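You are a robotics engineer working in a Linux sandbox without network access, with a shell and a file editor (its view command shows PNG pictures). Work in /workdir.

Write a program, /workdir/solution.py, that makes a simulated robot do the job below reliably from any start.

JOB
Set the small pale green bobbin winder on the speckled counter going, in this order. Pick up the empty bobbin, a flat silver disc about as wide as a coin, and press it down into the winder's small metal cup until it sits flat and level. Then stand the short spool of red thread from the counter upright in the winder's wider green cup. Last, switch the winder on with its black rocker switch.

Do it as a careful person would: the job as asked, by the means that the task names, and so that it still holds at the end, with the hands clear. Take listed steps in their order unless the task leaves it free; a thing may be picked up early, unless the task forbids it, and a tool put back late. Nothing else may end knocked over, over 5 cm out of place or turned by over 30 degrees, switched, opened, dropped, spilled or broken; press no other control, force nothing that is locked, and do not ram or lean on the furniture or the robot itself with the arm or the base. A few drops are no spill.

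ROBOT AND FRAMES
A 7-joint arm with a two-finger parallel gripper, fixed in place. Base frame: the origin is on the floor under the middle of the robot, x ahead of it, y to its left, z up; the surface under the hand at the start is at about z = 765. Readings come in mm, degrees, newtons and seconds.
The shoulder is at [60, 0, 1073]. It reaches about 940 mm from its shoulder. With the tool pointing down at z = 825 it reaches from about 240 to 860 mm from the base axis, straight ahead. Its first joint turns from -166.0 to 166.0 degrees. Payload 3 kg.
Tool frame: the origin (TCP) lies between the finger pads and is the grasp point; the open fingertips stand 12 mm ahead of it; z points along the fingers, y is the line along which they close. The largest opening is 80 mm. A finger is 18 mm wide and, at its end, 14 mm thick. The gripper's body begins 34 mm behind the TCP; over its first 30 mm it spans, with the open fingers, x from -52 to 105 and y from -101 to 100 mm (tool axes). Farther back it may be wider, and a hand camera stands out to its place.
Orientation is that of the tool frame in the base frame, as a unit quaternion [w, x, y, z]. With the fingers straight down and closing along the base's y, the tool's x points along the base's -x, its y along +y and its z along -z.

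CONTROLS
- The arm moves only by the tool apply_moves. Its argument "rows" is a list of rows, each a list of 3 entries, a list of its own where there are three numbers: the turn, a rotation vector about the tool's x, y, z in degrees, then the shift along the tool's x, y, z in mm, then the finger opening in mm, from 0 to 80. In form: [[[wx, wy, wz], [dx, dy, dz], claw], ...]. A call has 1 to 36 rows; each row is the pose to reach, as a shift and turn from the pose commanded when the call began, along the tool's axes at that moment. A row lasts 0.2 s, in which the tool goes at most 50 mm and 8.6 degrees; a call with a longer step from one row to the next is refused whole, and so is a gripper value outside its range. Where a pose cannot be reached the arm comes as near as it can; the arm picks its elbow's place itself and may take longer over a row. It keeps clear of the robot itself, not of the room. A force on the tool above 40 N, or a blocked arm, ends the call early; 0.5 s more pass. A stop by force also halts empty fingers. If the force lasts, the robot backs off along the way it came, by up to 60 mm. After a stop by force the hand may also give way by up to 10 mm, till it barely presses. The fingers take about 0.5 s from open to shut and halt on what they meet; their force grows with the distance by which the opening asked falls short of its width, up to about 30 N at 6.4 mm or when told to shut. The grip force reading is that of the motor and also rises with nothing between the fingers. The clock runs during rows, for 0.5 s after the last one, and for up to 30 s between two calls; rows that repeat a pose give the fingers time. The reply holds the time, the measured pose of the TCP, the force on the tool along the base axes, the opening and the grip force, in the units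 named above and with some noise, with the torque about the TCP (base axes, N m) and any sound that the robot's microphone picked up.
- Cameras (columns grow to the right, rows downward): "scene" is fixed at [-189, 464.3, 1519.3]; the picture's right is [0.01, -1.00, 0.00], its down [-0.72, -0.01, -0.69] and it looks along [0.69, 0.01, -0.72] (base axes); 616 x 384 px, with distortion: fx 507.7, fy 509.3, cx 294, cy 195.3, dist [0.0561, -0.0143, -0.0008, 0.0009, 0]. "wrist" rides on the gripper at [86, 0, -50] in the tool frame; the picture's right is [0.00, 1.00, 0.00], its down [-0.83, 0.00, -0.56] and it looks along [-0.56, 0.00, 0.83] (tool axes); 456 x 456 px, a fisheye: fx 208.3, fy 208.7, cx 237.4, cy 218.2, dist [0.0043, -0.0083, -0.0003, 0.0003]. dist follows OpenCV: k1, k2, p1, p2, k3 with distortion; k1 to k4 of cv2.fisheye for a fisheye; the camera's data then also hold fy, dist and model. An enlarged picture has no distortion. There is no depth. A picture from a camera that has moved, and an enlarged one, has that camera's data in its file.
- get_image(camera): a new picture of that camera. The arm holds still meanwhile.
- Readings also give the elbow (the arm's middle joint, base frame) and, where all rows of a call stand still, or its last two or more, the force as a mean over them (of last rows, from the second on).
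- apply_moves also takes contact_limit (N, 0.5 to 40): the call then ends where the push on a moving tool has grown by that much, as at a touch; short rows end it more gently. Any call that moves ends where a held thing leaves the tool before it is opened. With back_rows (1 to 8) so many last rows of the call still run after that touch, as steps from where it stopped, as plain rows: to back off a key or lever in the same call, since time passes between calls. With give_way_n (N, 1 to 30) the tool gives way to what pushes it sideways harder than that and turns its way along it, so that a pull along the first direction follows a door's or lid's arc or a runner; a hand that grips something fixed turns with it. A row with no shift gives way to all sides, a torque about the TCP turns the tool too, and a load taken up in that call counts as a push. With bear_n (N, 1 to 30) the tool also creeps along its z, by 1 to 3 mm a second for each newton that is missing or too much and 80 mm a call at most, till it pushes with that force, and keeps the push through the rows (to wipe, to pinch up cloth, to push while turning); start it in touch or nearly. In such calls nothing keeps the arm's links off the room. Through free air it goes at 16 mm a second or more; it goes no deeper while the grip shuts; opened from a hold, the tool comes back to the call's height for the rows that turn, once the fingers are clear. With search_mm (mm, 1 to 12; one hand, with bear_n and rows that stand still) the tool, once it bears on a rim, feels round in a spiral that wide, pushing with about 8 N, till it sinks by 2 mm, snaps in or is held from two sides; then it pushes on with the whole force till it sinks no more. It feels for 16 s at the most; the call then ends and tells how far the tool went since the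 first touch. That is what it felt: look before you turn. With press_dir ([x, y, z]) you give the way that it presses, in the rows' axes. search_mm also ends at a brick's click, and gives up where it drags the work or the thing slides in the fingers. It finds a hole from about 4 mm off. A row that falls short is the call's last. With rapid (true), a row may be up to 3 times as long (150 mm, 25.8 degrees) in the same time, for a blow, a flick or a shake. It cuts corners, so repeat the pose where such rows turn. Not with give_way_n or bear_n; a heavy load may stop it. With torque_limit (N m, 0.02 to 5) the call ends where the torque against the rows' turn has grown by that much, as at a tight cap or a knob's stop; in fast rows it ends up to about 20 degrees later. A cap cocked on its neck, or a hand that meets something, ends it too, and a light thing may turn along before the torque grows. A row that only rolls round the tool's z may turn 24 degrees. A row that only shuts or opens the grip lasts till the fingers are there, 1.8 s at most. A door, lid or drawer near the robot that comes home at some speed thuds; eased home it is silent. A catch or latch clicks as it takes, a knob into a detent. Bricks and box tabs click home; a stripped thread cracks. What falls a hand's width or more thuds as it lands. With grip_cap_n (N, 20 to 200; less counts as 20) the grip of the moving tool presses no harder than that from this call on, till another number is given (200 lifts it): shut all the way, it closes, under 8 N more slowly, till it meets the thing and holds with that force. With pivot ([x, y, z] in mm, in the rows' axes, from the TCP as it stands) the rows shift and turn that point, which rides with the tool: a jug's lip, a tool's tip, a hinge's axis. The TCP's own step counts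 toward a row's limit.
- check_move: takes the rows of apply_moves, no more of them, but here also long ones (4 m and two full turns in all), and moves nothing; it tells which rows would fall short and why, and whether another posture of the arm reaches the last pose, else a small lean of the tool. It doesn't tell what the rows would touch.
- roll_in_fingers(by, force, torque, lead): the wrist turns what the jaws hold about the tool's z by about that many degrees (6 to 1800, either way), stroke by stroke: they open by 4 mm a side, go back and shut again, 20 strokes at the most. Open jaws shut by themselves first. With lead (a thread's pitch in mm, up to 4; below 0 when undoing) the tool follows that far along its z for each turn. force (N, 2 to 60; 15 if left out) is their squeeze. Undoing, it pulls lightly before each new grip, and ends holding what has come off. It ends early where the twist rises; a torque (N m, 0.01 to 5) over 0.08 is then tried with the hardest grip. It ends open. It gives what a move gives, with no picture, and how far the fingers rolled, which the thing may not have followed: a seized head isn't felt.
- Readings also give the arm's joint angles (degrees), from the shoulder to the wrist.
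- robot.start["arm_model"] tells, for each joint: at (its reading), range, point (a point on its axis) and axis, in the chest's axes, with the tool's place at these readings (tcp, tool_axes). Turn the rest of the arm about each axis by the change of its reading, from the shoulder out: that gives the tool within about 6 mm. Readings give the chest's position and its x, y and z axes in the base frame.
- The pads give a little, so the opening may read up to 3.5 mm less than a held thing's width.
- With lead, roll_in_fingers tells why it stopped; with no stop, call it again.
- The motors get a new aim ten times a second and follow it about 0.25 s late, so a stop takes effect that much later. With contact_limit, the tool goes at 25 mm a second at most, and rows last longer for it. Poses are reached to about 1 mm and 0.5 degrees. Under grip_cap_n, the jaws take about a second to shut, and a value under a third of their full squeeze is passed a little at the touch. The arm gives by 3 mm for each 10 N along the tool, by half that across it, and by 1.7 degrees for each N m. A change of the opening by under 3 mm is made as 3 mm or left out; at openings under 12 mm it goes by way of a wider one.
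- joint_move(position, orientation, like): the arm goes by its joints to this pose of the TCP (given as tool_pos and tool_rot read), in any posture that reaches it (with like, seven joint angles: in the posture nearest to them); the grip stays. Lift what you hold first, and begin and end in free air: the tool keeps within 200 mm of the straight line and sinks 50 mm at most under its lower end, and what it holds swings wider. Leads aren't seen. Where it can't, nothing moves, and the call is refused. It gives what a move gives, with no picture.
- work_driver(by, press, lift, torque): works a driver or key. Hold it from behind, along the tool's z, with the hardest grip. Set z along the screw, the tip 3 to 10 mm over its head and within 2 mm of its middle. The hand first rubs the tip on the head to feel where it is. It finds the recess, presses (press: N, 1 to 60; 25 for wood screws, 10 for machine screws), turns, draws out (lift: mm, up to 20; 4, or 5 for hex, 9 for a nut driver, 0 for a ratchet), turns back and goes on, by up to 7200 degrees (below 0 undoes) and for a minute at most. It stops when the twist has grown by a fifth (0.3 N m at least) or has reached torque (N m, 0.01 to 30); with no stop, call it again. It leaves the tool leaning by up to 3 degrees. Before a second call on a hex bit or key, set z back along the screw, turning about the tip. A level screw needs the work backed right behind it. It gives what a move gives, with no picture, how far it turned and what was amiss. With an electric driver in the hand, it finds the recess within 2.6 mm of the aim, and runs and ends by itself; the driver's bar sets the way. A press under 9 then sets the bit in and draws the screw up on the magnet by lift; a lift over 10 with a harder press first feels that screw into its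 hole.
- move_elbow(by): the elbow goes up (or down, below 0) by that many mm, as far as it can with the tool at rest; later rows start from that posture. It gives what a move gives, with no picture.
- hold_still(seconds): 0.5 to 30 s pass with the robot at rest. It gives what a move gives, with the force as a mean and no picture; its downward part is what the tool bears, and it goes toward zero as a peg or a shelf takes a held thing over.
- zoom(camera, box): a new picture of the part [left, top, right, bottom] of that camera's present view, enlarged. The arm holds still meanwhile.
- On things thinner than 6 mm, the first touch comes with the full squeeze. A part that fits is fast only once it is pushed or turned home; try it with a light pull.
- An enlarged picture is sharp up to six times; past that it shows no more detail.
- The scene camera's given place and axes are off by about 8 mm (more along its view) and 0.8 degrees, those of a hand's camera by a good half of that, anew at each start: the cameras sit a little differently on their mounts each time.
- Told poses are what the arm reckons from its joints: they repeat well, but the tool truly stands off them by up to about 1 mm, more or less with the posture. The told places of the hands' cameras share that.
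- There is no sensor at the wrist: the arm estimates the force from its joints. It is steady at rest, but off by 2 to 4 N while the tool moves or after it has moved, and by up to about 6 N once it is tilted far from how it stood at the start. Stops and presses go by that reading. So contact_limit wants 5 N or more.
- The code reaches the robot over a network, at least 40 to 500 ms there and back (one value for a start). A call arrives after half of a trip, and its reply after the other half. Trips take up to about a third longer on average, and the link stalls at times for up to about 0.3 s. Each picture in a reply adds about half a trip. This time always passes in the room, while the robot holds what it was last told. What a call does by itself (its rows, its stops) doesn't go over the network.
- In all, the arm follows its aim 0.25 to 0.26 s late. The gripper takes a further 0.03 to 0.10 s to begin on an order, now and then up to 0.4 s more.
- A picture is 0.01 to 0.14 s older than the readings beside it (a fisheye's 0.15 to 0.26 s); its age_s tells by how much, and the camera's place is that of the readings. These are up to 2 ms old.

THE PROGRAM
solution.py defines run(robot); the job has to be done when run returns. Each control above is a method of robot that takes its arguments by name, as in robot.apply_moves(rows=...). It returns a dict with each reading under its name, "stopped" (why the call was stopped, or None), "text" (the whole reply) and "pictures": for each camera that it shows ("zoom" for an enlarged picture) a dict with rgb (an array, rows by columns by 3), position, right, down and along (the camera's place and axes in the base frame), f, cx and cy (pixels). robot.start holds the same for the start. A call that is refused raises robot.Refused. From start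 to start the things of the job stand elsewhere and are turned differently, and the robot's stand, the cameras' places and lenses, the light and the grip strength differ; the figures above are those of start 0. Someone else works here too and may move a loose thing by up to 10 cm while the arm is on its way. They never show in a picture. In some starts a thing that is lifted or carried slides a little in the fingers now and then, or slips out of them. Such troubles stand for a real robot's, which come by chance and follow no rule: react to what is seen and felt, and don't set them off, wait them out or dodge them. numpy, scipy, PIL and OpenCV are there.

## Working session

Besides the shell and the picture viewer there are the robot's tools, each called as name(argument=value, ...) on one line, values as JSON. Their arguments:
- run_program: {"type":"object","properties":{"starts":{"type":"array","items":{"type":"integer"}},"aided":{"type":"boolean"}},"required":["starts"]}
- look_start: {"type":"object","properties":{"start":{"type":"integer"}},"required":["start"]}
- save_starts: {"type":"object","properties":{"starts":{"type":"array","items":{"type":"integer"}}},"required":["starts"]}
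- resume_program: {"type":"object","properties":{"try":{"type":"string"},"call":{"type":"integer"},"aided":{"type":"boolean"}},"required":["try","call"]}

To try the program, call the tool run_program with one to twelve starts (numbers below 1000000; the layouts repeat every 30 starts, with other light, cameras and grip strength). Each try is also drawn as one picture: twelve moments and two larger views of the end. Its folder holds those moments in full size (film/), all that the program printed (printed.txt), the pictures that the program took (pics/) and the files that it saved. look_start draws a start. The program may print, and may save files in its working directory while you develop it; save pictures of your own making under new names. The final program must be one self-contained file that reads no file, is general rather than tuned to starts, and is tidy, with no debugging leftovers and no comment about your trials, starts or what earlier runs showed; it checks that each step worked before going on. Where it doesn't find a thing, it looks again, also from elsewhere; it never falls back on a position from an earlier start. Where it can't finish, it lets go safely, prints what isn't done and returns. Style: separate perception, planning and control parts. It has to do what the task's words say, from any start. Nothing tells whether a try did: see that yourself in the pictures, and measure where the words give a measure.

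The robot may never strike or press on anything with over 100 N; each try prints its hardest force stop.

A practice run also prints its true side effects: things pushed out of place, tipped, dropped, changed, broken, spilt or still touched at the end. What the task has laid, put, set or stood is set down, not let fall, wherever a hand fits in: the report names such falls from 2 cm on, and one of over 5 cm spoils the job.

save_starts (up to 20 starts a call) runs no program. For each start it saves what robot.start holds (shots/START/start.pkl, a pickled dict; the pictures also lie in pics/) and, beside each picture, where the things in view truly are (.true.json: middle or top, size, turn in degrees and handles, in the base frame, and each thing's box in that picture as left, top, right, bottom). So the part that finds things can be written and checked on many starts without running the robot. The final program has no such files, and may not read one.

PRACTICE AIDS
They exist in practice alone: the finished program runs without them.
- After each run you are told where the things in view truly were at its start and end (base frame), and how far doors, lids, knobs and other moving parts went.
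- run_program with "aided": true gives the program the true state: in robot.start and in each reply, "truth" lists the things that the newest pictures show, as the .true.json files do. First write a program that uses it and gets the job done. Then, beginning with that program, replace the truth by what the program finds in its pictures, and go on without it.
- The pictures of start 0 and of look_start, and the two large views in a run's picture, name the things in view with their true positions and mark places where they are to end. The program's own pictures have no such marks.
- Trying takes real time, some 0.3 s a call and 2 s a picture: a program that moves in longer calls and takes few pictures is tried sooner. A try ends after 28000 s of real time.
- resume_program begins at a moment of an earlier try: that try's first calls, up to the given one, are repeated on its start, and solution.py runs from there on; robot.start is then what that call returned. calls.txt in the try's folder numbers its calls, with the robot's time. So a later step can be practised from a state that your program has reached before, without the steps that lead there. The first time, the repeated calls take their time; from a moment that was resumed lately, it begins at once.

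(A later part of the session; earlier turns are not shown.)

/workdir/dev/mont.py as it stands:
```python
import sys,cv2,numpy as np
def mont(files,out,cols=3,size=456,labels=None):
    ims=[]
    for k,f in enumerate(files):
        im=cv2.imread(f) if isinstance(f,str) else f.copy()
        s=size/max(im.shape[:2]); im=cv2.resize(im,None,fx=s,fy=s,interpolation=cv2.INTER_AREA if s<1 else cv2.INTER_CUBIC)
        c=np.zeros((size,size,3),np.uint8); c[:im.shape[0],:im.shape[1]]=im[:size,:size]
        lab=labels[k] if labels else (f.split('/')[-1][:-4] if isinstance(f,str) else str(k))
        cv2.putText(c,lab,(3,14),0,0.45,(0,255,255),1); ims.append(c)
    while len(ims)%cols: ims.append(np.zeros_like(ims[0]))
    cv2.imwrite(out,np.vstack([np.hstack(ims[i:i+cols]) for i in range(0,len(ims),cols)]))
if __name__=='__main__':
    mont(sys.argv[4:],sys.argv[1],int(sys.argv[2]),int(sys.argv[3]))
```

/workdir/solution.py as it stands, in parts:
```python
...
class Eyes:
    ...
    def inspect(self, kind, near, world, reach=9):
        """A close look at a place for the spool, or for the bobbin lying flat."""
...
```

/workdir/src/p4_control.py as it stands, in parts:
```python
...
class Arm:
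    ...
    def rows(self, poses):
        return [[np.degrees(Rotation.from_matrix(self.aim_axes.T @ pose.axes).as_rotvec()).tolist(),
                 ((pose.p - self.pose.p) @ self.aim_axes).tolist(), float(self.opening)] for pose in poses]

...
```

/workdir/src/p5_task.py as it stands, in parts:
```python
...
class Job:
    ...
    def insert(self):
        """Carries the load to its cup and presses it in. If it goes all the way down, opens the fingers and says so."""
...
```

View /workdir/runs/058_start202/film.png

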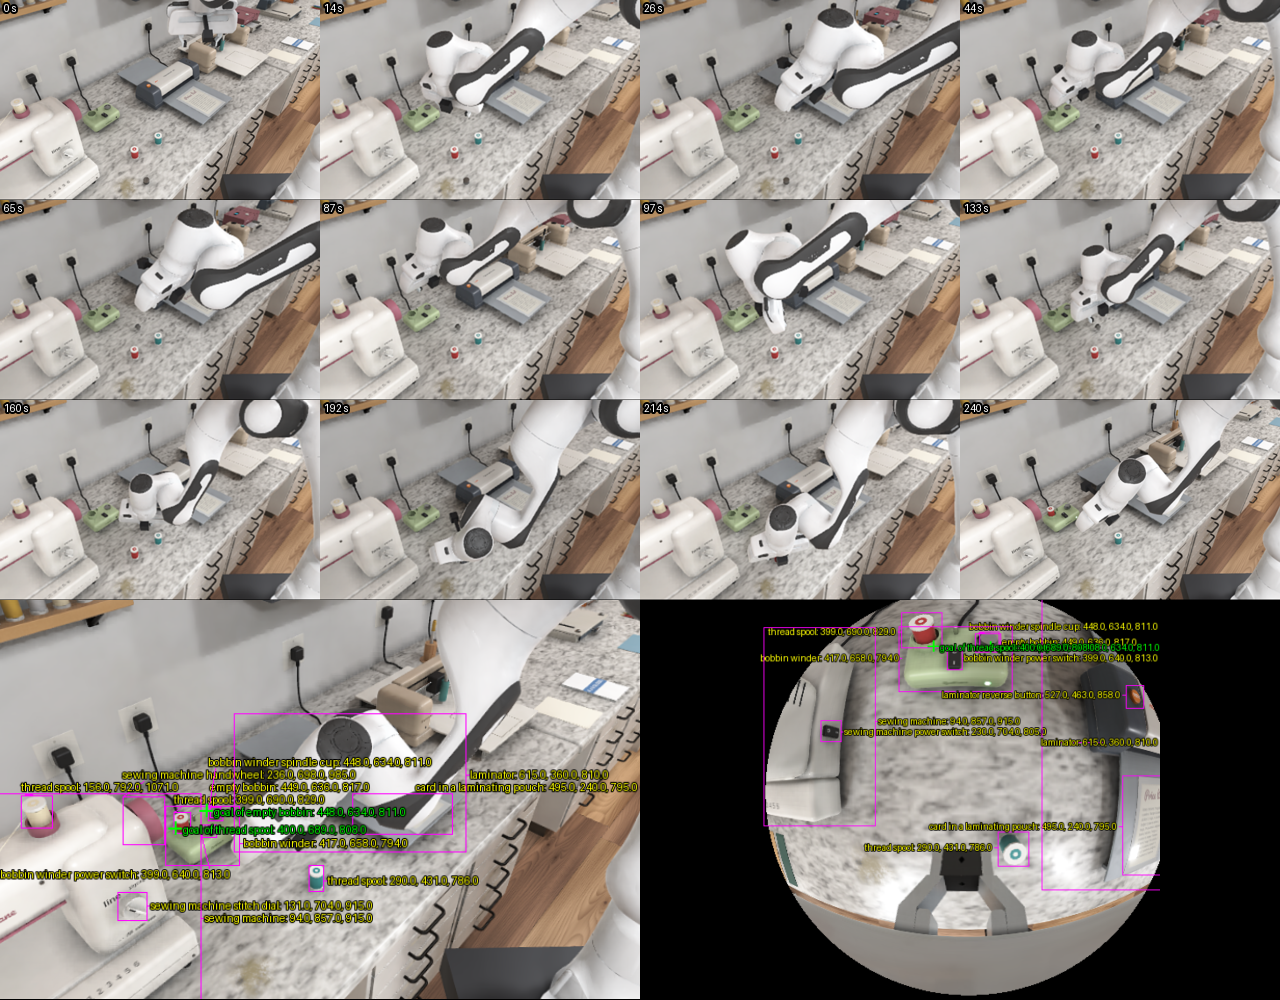

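```bash
cd /workdir; cat > dev/sel.py <<'E'
import sys,glob,os; sys.path.insert(0,'dev')
from mont import mont
import cv2
out=sys.argv[1]; run=sys.argv[2]; cols=int(sys.argv[3]); size=int(sys.argv[4])
keep=lambda n: any(int(r.split('-')[0])<=n<=int(r.split('-')[-1]) for r in sys.argv[5:])
fs=[f for f in sorted(glob.glob(f'runs/{run}/pics/*.png')) if keep(int(os.path.basename(f)[:3]))]
mont([cv2.imread(f) for f in fs],out,cols,size,[os.path.basename(f)[:-4] for f in fs])
E
python dev/sel.py m0.png 058_start202 7 200 35-45 166-272
python dev/sel.py m1.png 059_start215 8 180 15-300
python dev/sel.py m2.png 059_start220 8 180 15-300
python dev/sel.py m3.png 057_start194 8 180 15-300
python dev/sel.py m4.png 059_start214 8 180 15-300
```

```text
(no output)
```

View /workdir/m0.png

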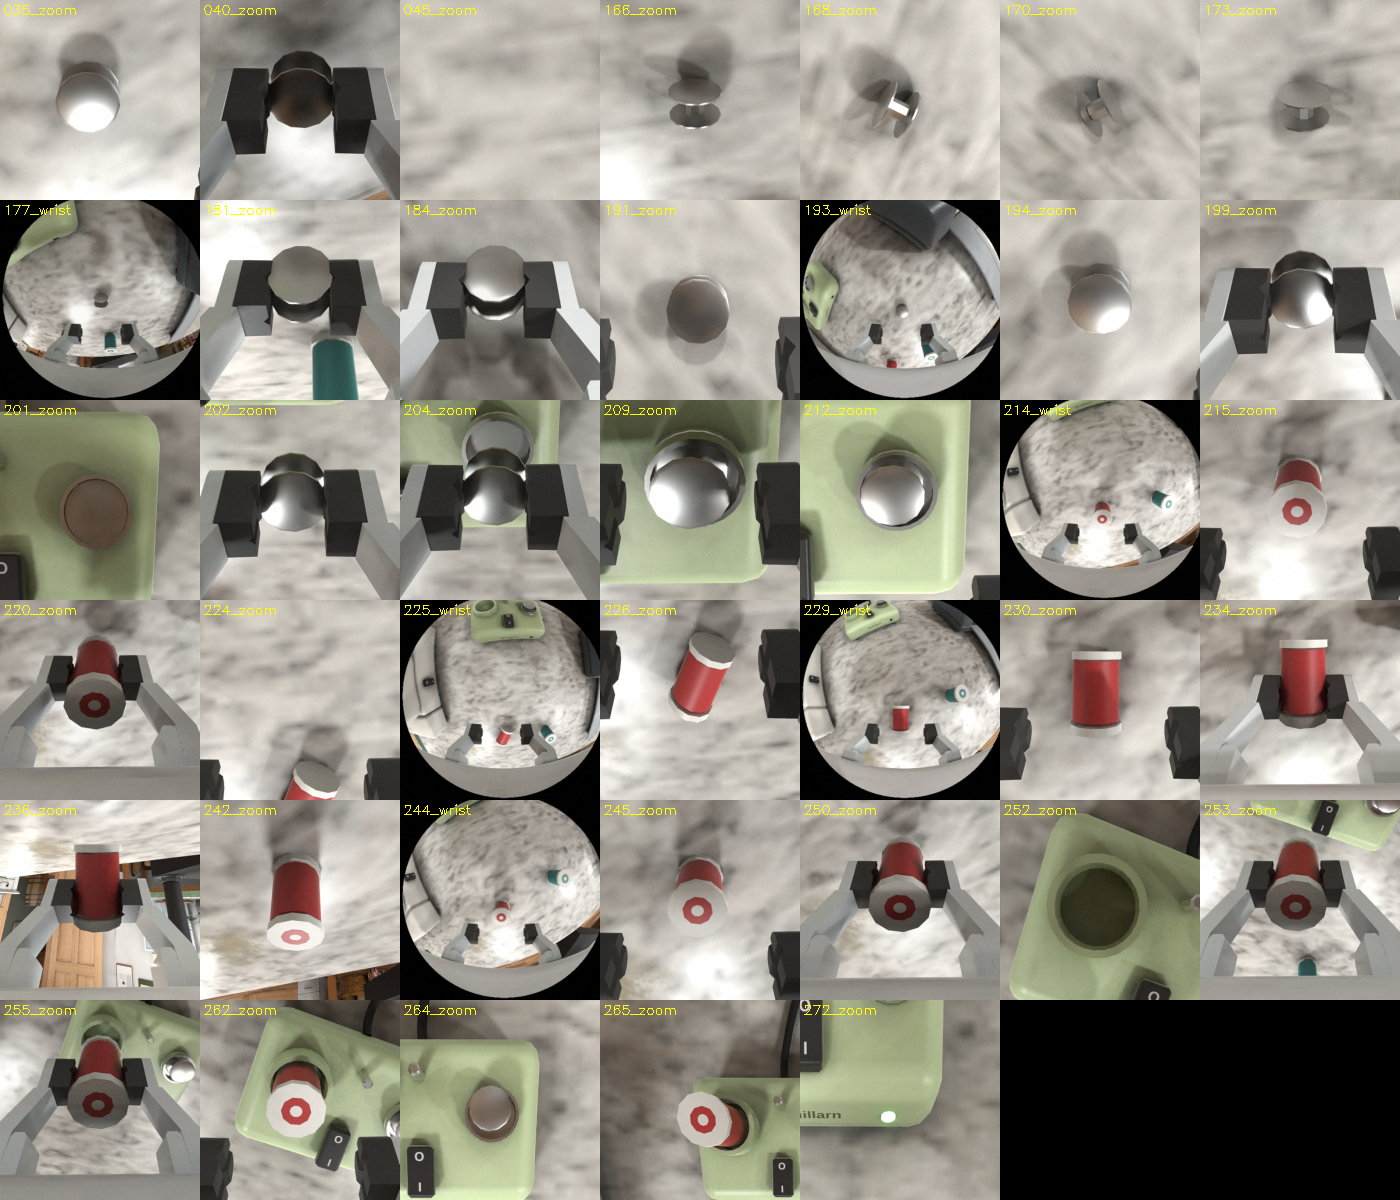

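View /workdir/m1.png

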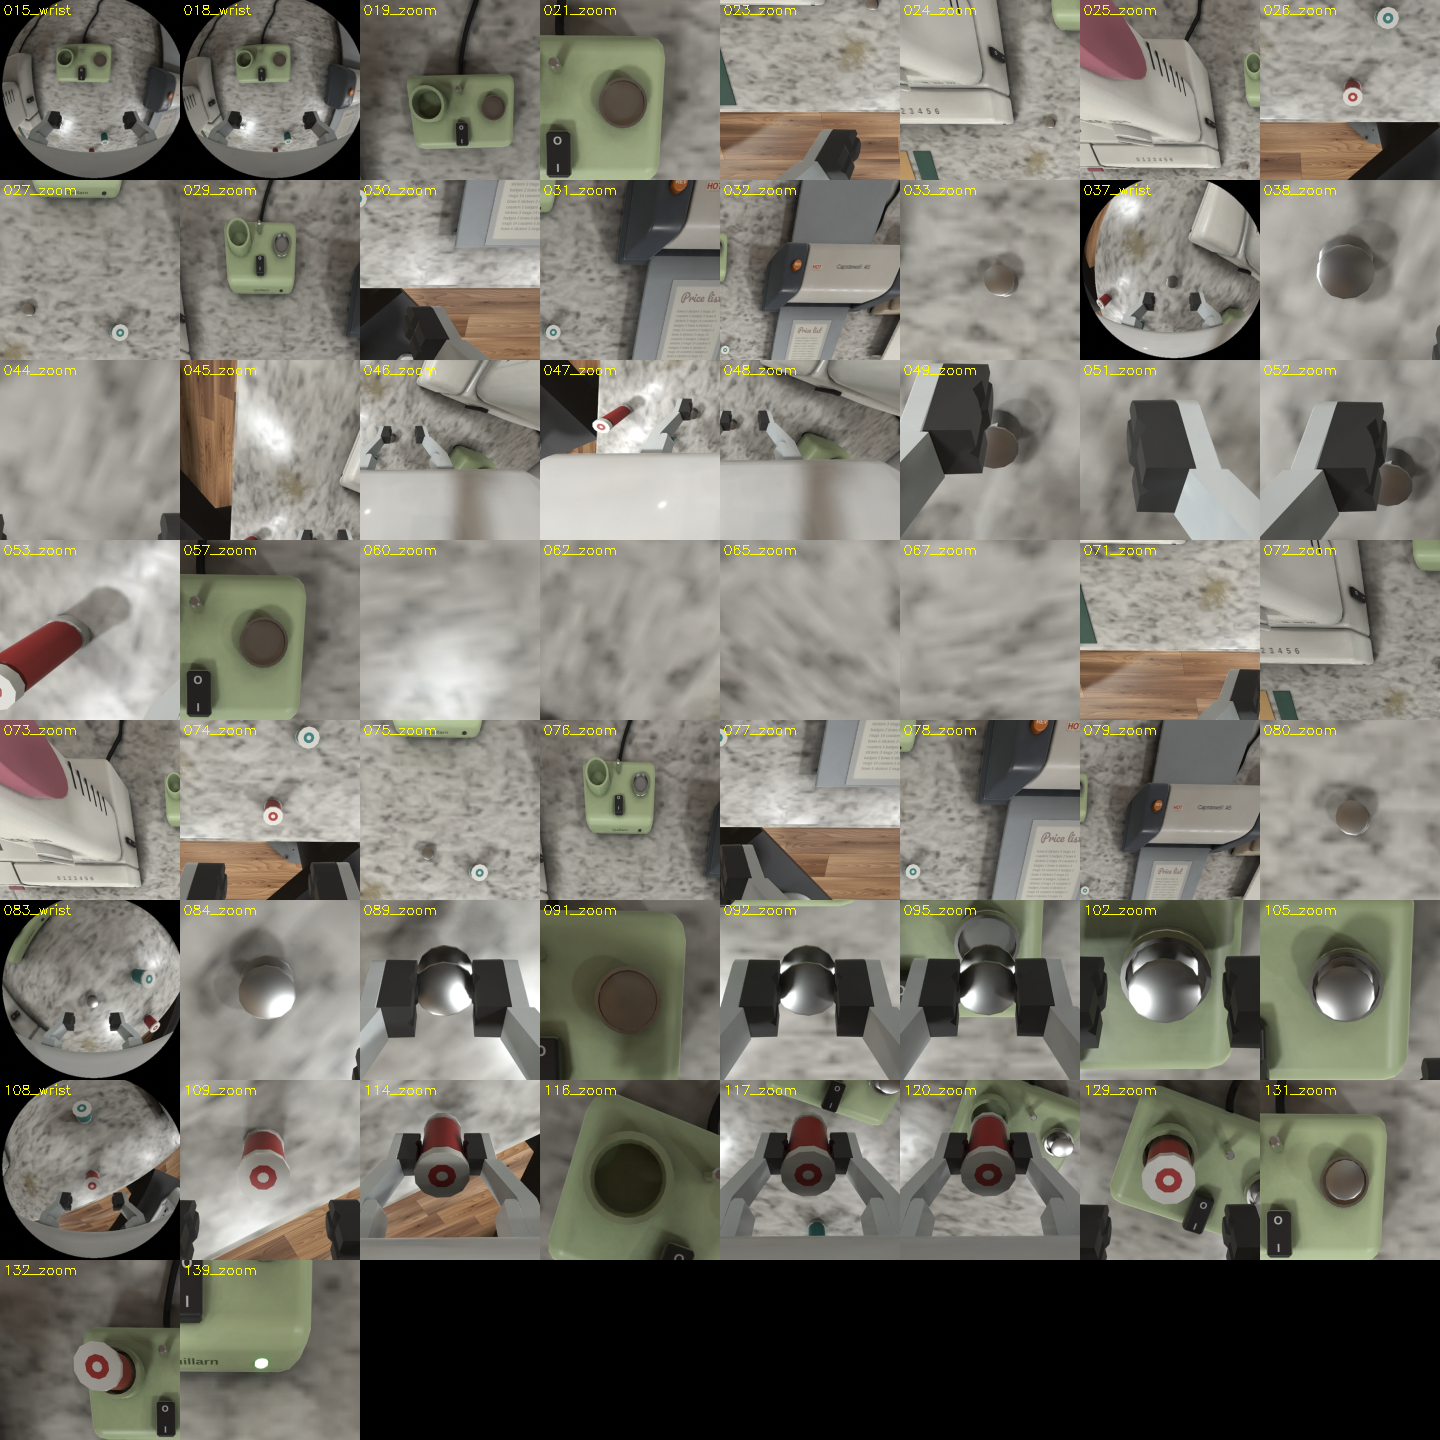

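View /workdir/m2.png

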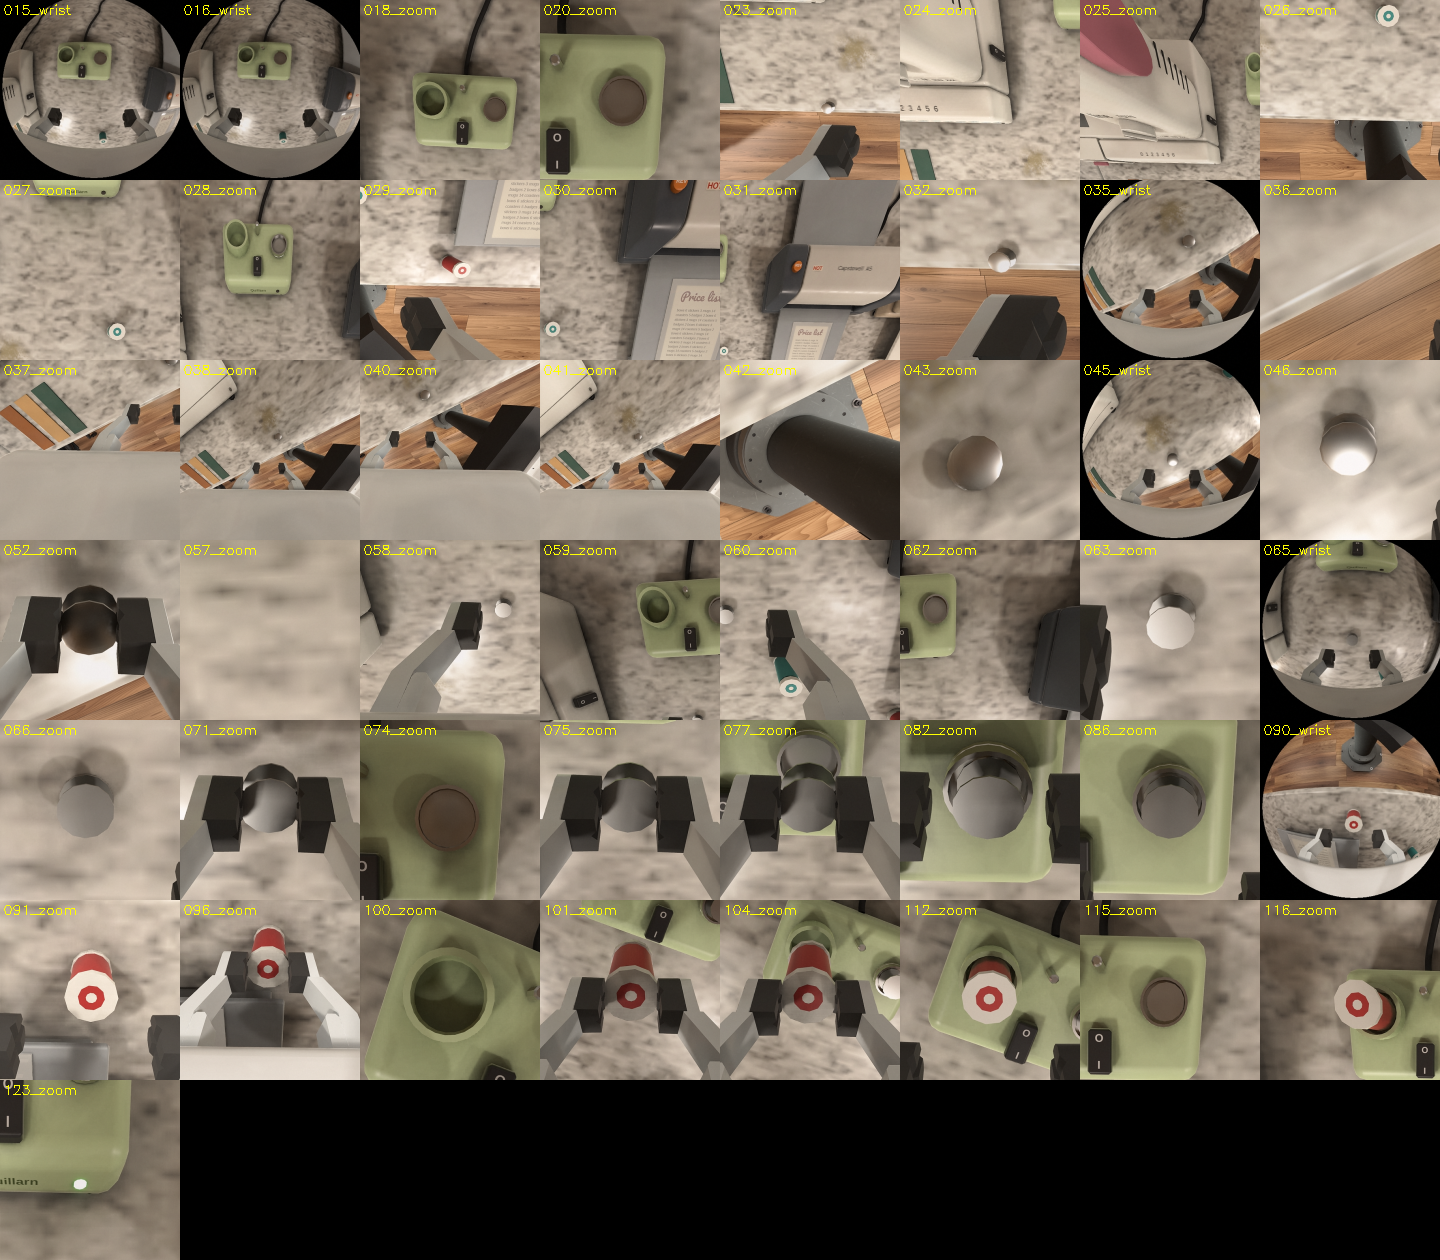

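```bash
cd /workdir; cat > dev/rows.py <<'E'
import sys,glob,os,cv2,numpy as np
out=sys.argv[1]; S=96; N=15; rows=[]
for run in sys.argv[2:]:
    fs=sorted(glob.glob(f'runs/{run}/pics/*.png'))
    w=[i for i,f in enumerate(fs) if f.endswith('wrist.png') and int(os.path.basename(f)[:3])>25]
    fs=fs[w[0]:-4]
    ims=[]
    for f in fs:
        im=cv2.resize(cv2.imread(f),(S,S),interpolation=cv2.INTER_AREA)
        cv2.putText(im,os.path.basename(f)[:3],(2,11),0,0.38,(0,255,255),1); ims.append(im)
    cv2.putText(ims[0],run[-3:],(2,90),0,0.8,(0,0,255),2)
    while len(ims)%N: ims.append(np.zeros((S,S,3),np.uint8))
    rows+=[np.hstack(ims[i:i+N]) for i in range(0,len(ims),N)]
    rows.append(np.full((5,S*N,3),255,np.uint8))
cv2.imwrite(out,np.vstack(rows))
E
python dev/rows.py m0.png 057_start192 057_start194 057_start196 057_start198 058_start203 058_start204 058_start205
python dev/rows.py m1.png 058_start208 058_start209 058_start210 059_start211 059_start214 059_start216 059_start219
```

```text
(no output)
```

View /workdir/m0.png

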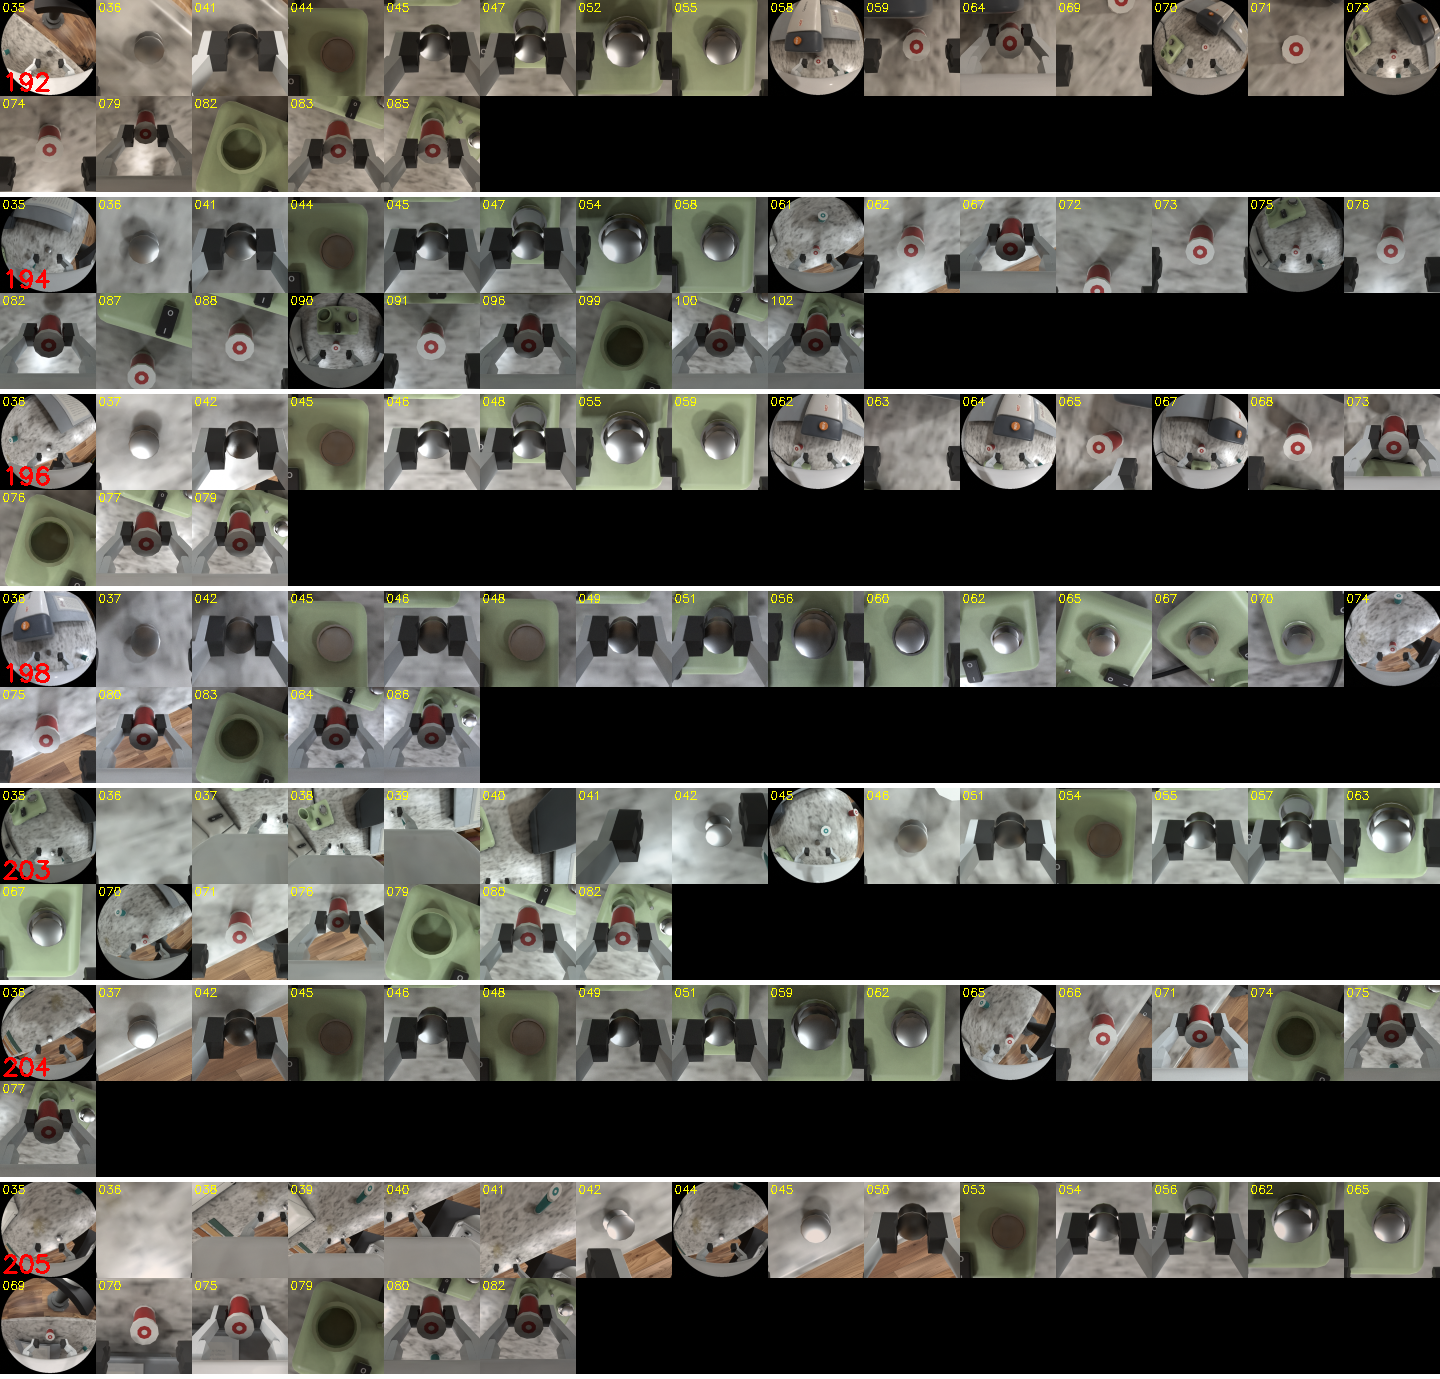

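View /workdir/m1.png

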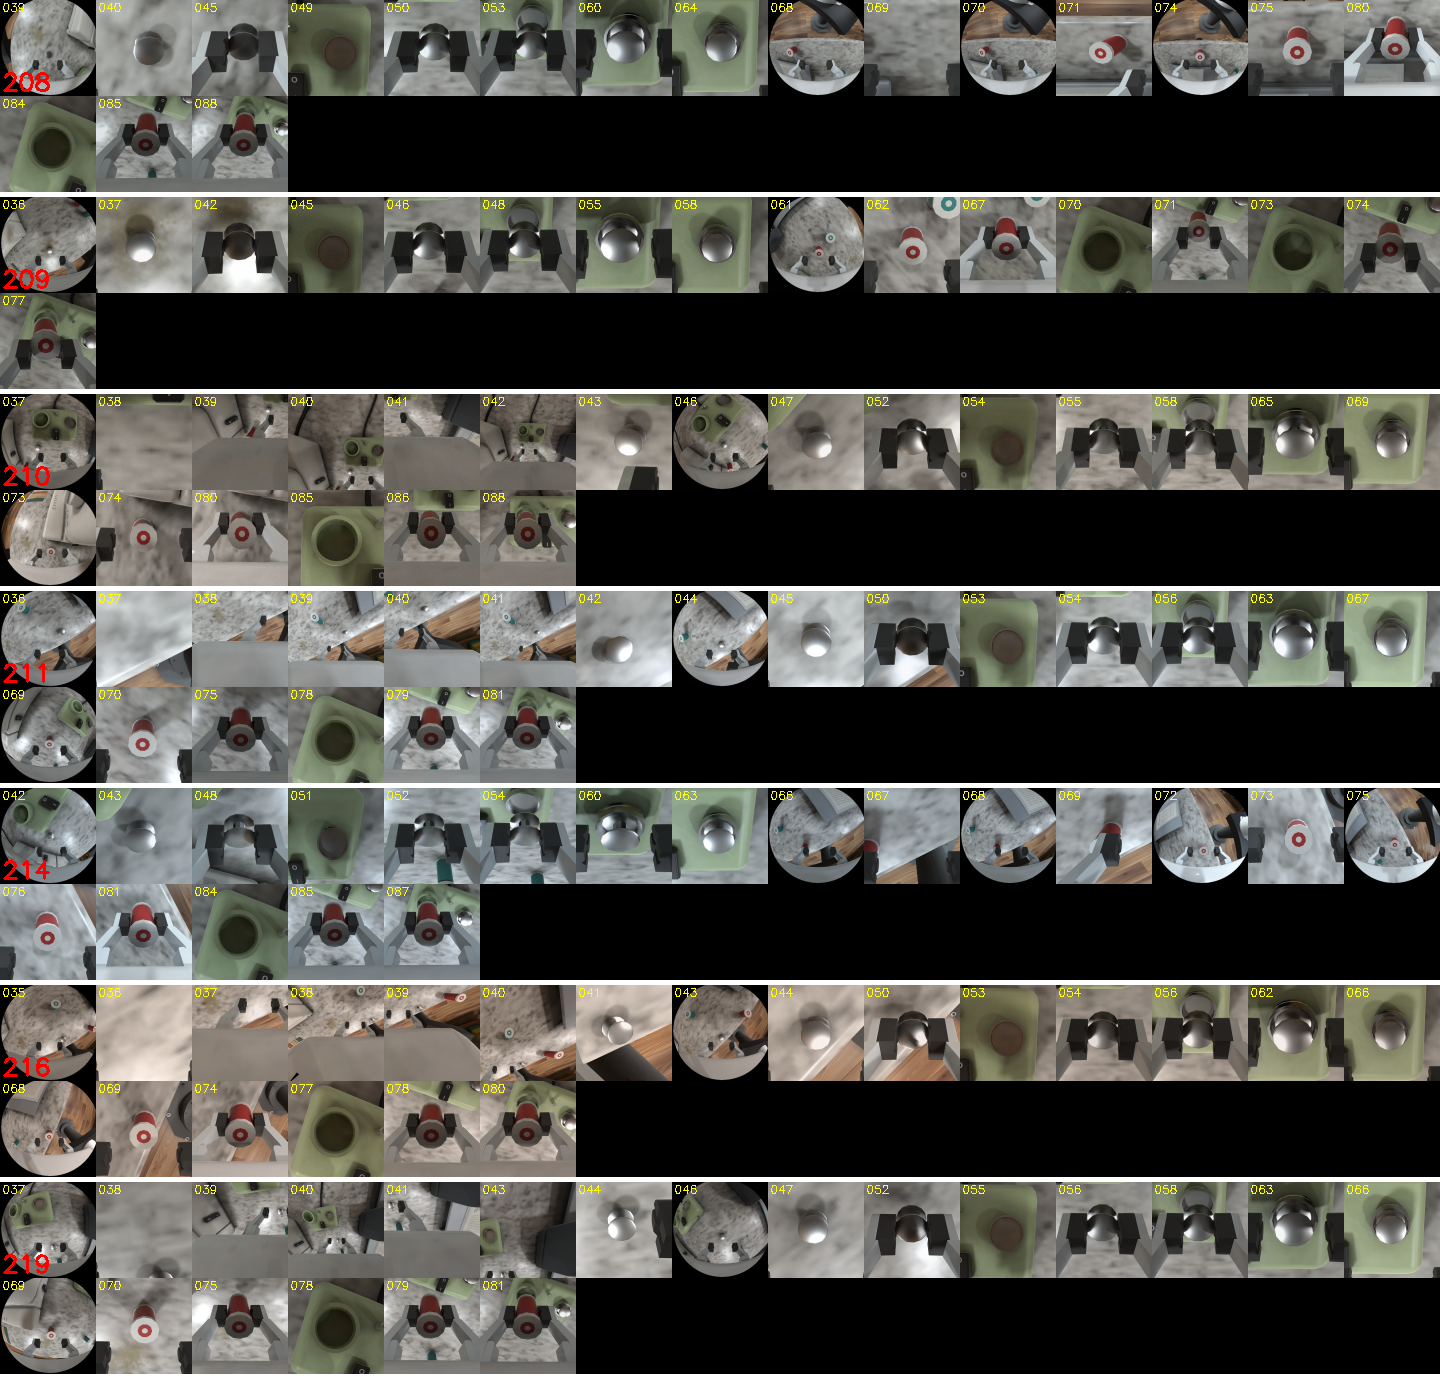

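```bash
cd /workdir; sed -n '28,42p' runs/059_start215/calls.txt; echo; for r in 057_start193 057_start200 058_start202 059_start212 059_start218 059_start213 059_start217; do echo $r; tail -7 runs/$r/calls.txt | awk 'NR>1{printf "%s:%.1f ",$4,$2-p}{p=$2}'; echo; done; cat build.sh; grep -n "def switch_on" -A48 solution.py
```

```text
28 24.0 s zoom
29 25.6 s zoom
30 30.9 s apply_moves
31 35.5 s apply_moves
32 35.5 s get_image
33 35.9 s zoom
34 38.9 s apply_moves
35 40.2 s apply_moves
36 41.6 s apply_moves
37 43.0 s apply_moves
38 43.1 s zoom
39 43.3 s zoom
40 43.4 s zoom
41 43.5 s zoom
42 43.6 s zoom

057_start193
apply_moves:2.1 apply_moves:2.0 apply_moves:2.0 apply_moves:1.6 apply_moves:2.2 zoom:0.5 
057_start200
apply_moves:1.6 apply_moves:1.6 apply_moves:1.8 apply_moves:1.3 apply_moves:1.9 zoom:0.2 
058_start202
apply_moves:1.5 apply_moves:1.5 apply_moves:1.6 apply_moves:1.2 apply_moves:1.8 zoom:0.1 
059_start212
apply_moves:1.5 apply_moves:1.5 apply_moves:1.8 apply_moves:1.2 apply_moves:1.8 zoom:0.1 
059_start218
apply_moves:1.9 apply_moves:1.8 apply_moves:1.8 apply_moves:1.5 apply_moves:2.1 zoom:0.3 
059_start213
apply_moves:1.5 apply_moves:1.5 apply_moves:1.8 apply_moves:1.2 apply_moves:1.8 zoom:0.1 
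059_start217
apply_moves:1.7 apply_moves:1.7 apply_moves:1.9 apply_moves:1.3 apply_moves:2.0 zoom:0.3 
#!/bin/sh
cd /workdir; cat src/p*.py > solution.py; [ "$1" = final ] || cat dev/trace.py "$@" >> solution.py; python -c "import ast;ast.parse(open('solution.py').read())" && wc -l solution.py
1807:    def switch_on(self):
1808-        arm = self.arm
1809-        arm.grip(0)
1810-        for force in (10, 18, 30):
1811-            plan = self.with_good_elbow(Planner.switch_press)
1812-            if plan is not None and arm.follow([*plan.route, plan.pose.shifted(UP * 5)]):
1813-                arm.touch_down(plan.pose.p[2] - 4 - force / 2.5, force)
1814-                arm.rise(35)
1815-            if self.go_look(*self.FRONT_VIEW) and self.eyes.lamp(self.world.winder):
1816-                return
1817-        raise Unfinished("the winder's lamp did not light")
1818-
1819-    def withdraw(self):
1820-        """Sets down what is still in the hand and takes the hand clear."""
1821-        if self.held is not None:
1822-            self.set_down()
1823-            self.let_go()
1824-        self.go_look(*self.SEARCH_VIEWS[0])
1825-
1826-
1827-def run(robot):
1828-    job = Job(robot)
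1829-    to_do = ["seat the bobbin in the metal cup", "stand the red spool in the green cup", "switch the winder on"]
1830-    done = 0
1831-    try:
1832-        job.survey()
1833-        for _ in range(3):
1834-            for kind in job.ORDER[done:]:
1835-                job.load(kind)
1836-                done += 1
1837-            done = job.count_seated()
1838-            if done == len(job.ORDER):
1839-                break
1840-        else:
1841-            raise Unfinished(f"the {job.ORDER[done].name} does not stay in its cup")
1842-        job.switch_on()
1843-        print("Done: the bobbin and the spool are in their cups and the winder runs.")
1844-    except (Unfinished, robot.Refused) as reason:
1845-        job.withdraw()
1846-        print(f"Stopped because {reason}. Not done: {'; '.join(to_do[done:])}.")
```

View /workdir/runs/059_start218/film.png

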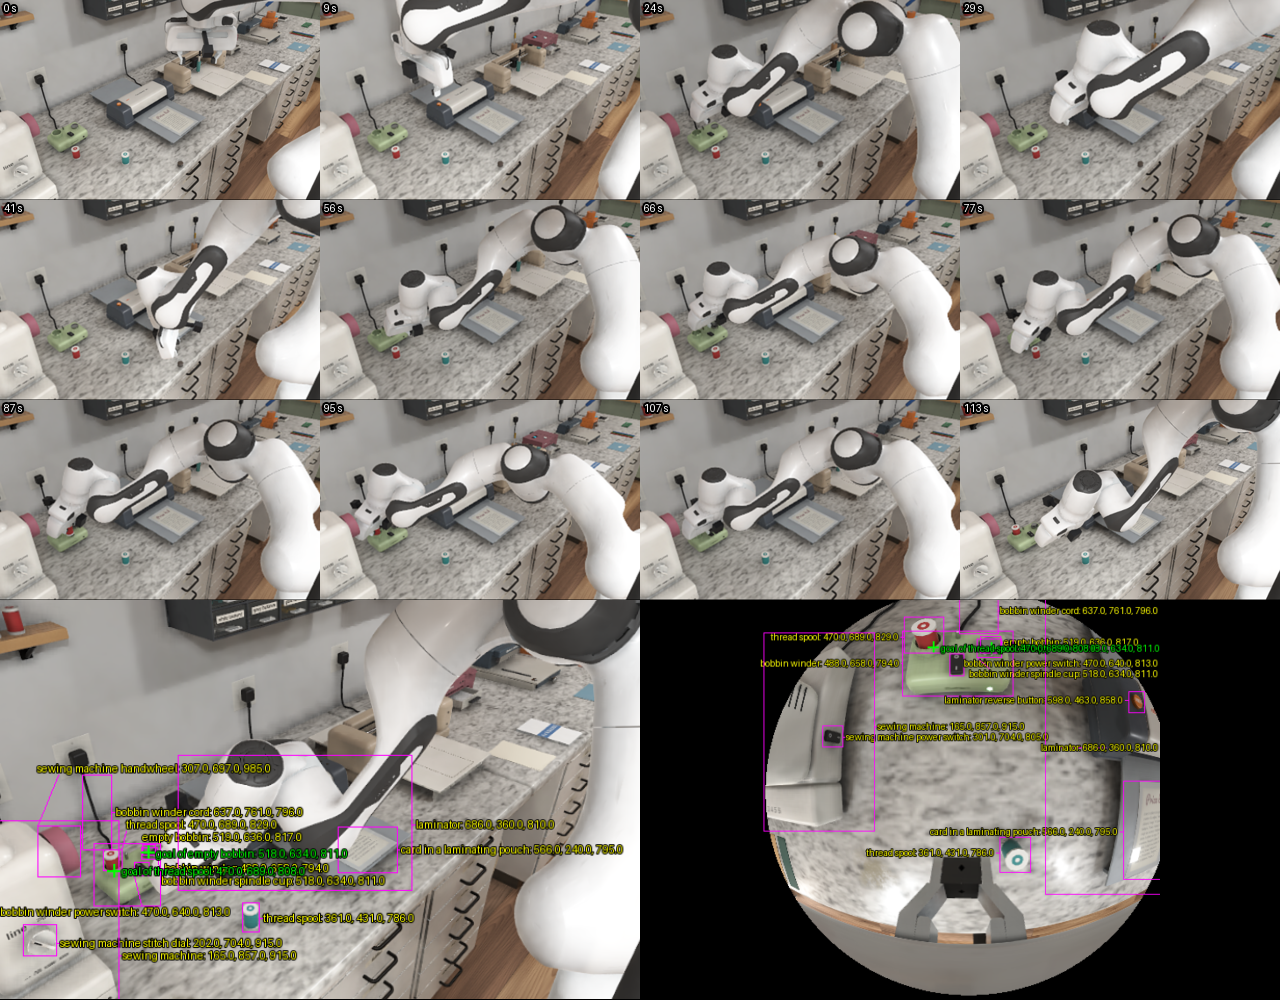

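```bash
cd /workdir; cp old/final_v4.py solution.py; cat >> solution.py <<'E'


_run = run


def run(robot):
    import inspect
    inner = robot.apply_moves

    class Tap:
        def __getattr__(self, name):
            return getattr(robot, name)

        def apply_moves(self, **kw):
            reply = inner(**kw)
            if reply["stopped"]:
                chain = [f.function for f in inspect.stack()[1:6]]
                print(round(reply["time_s"], 1), chain[::-1], "|", str(reply["stopped"])[:90])
            return reply

    _run(Tap())
E
python -c "import ast;ast.parse(open('solution.py').read())" && echo ok
```

```text
ok
```

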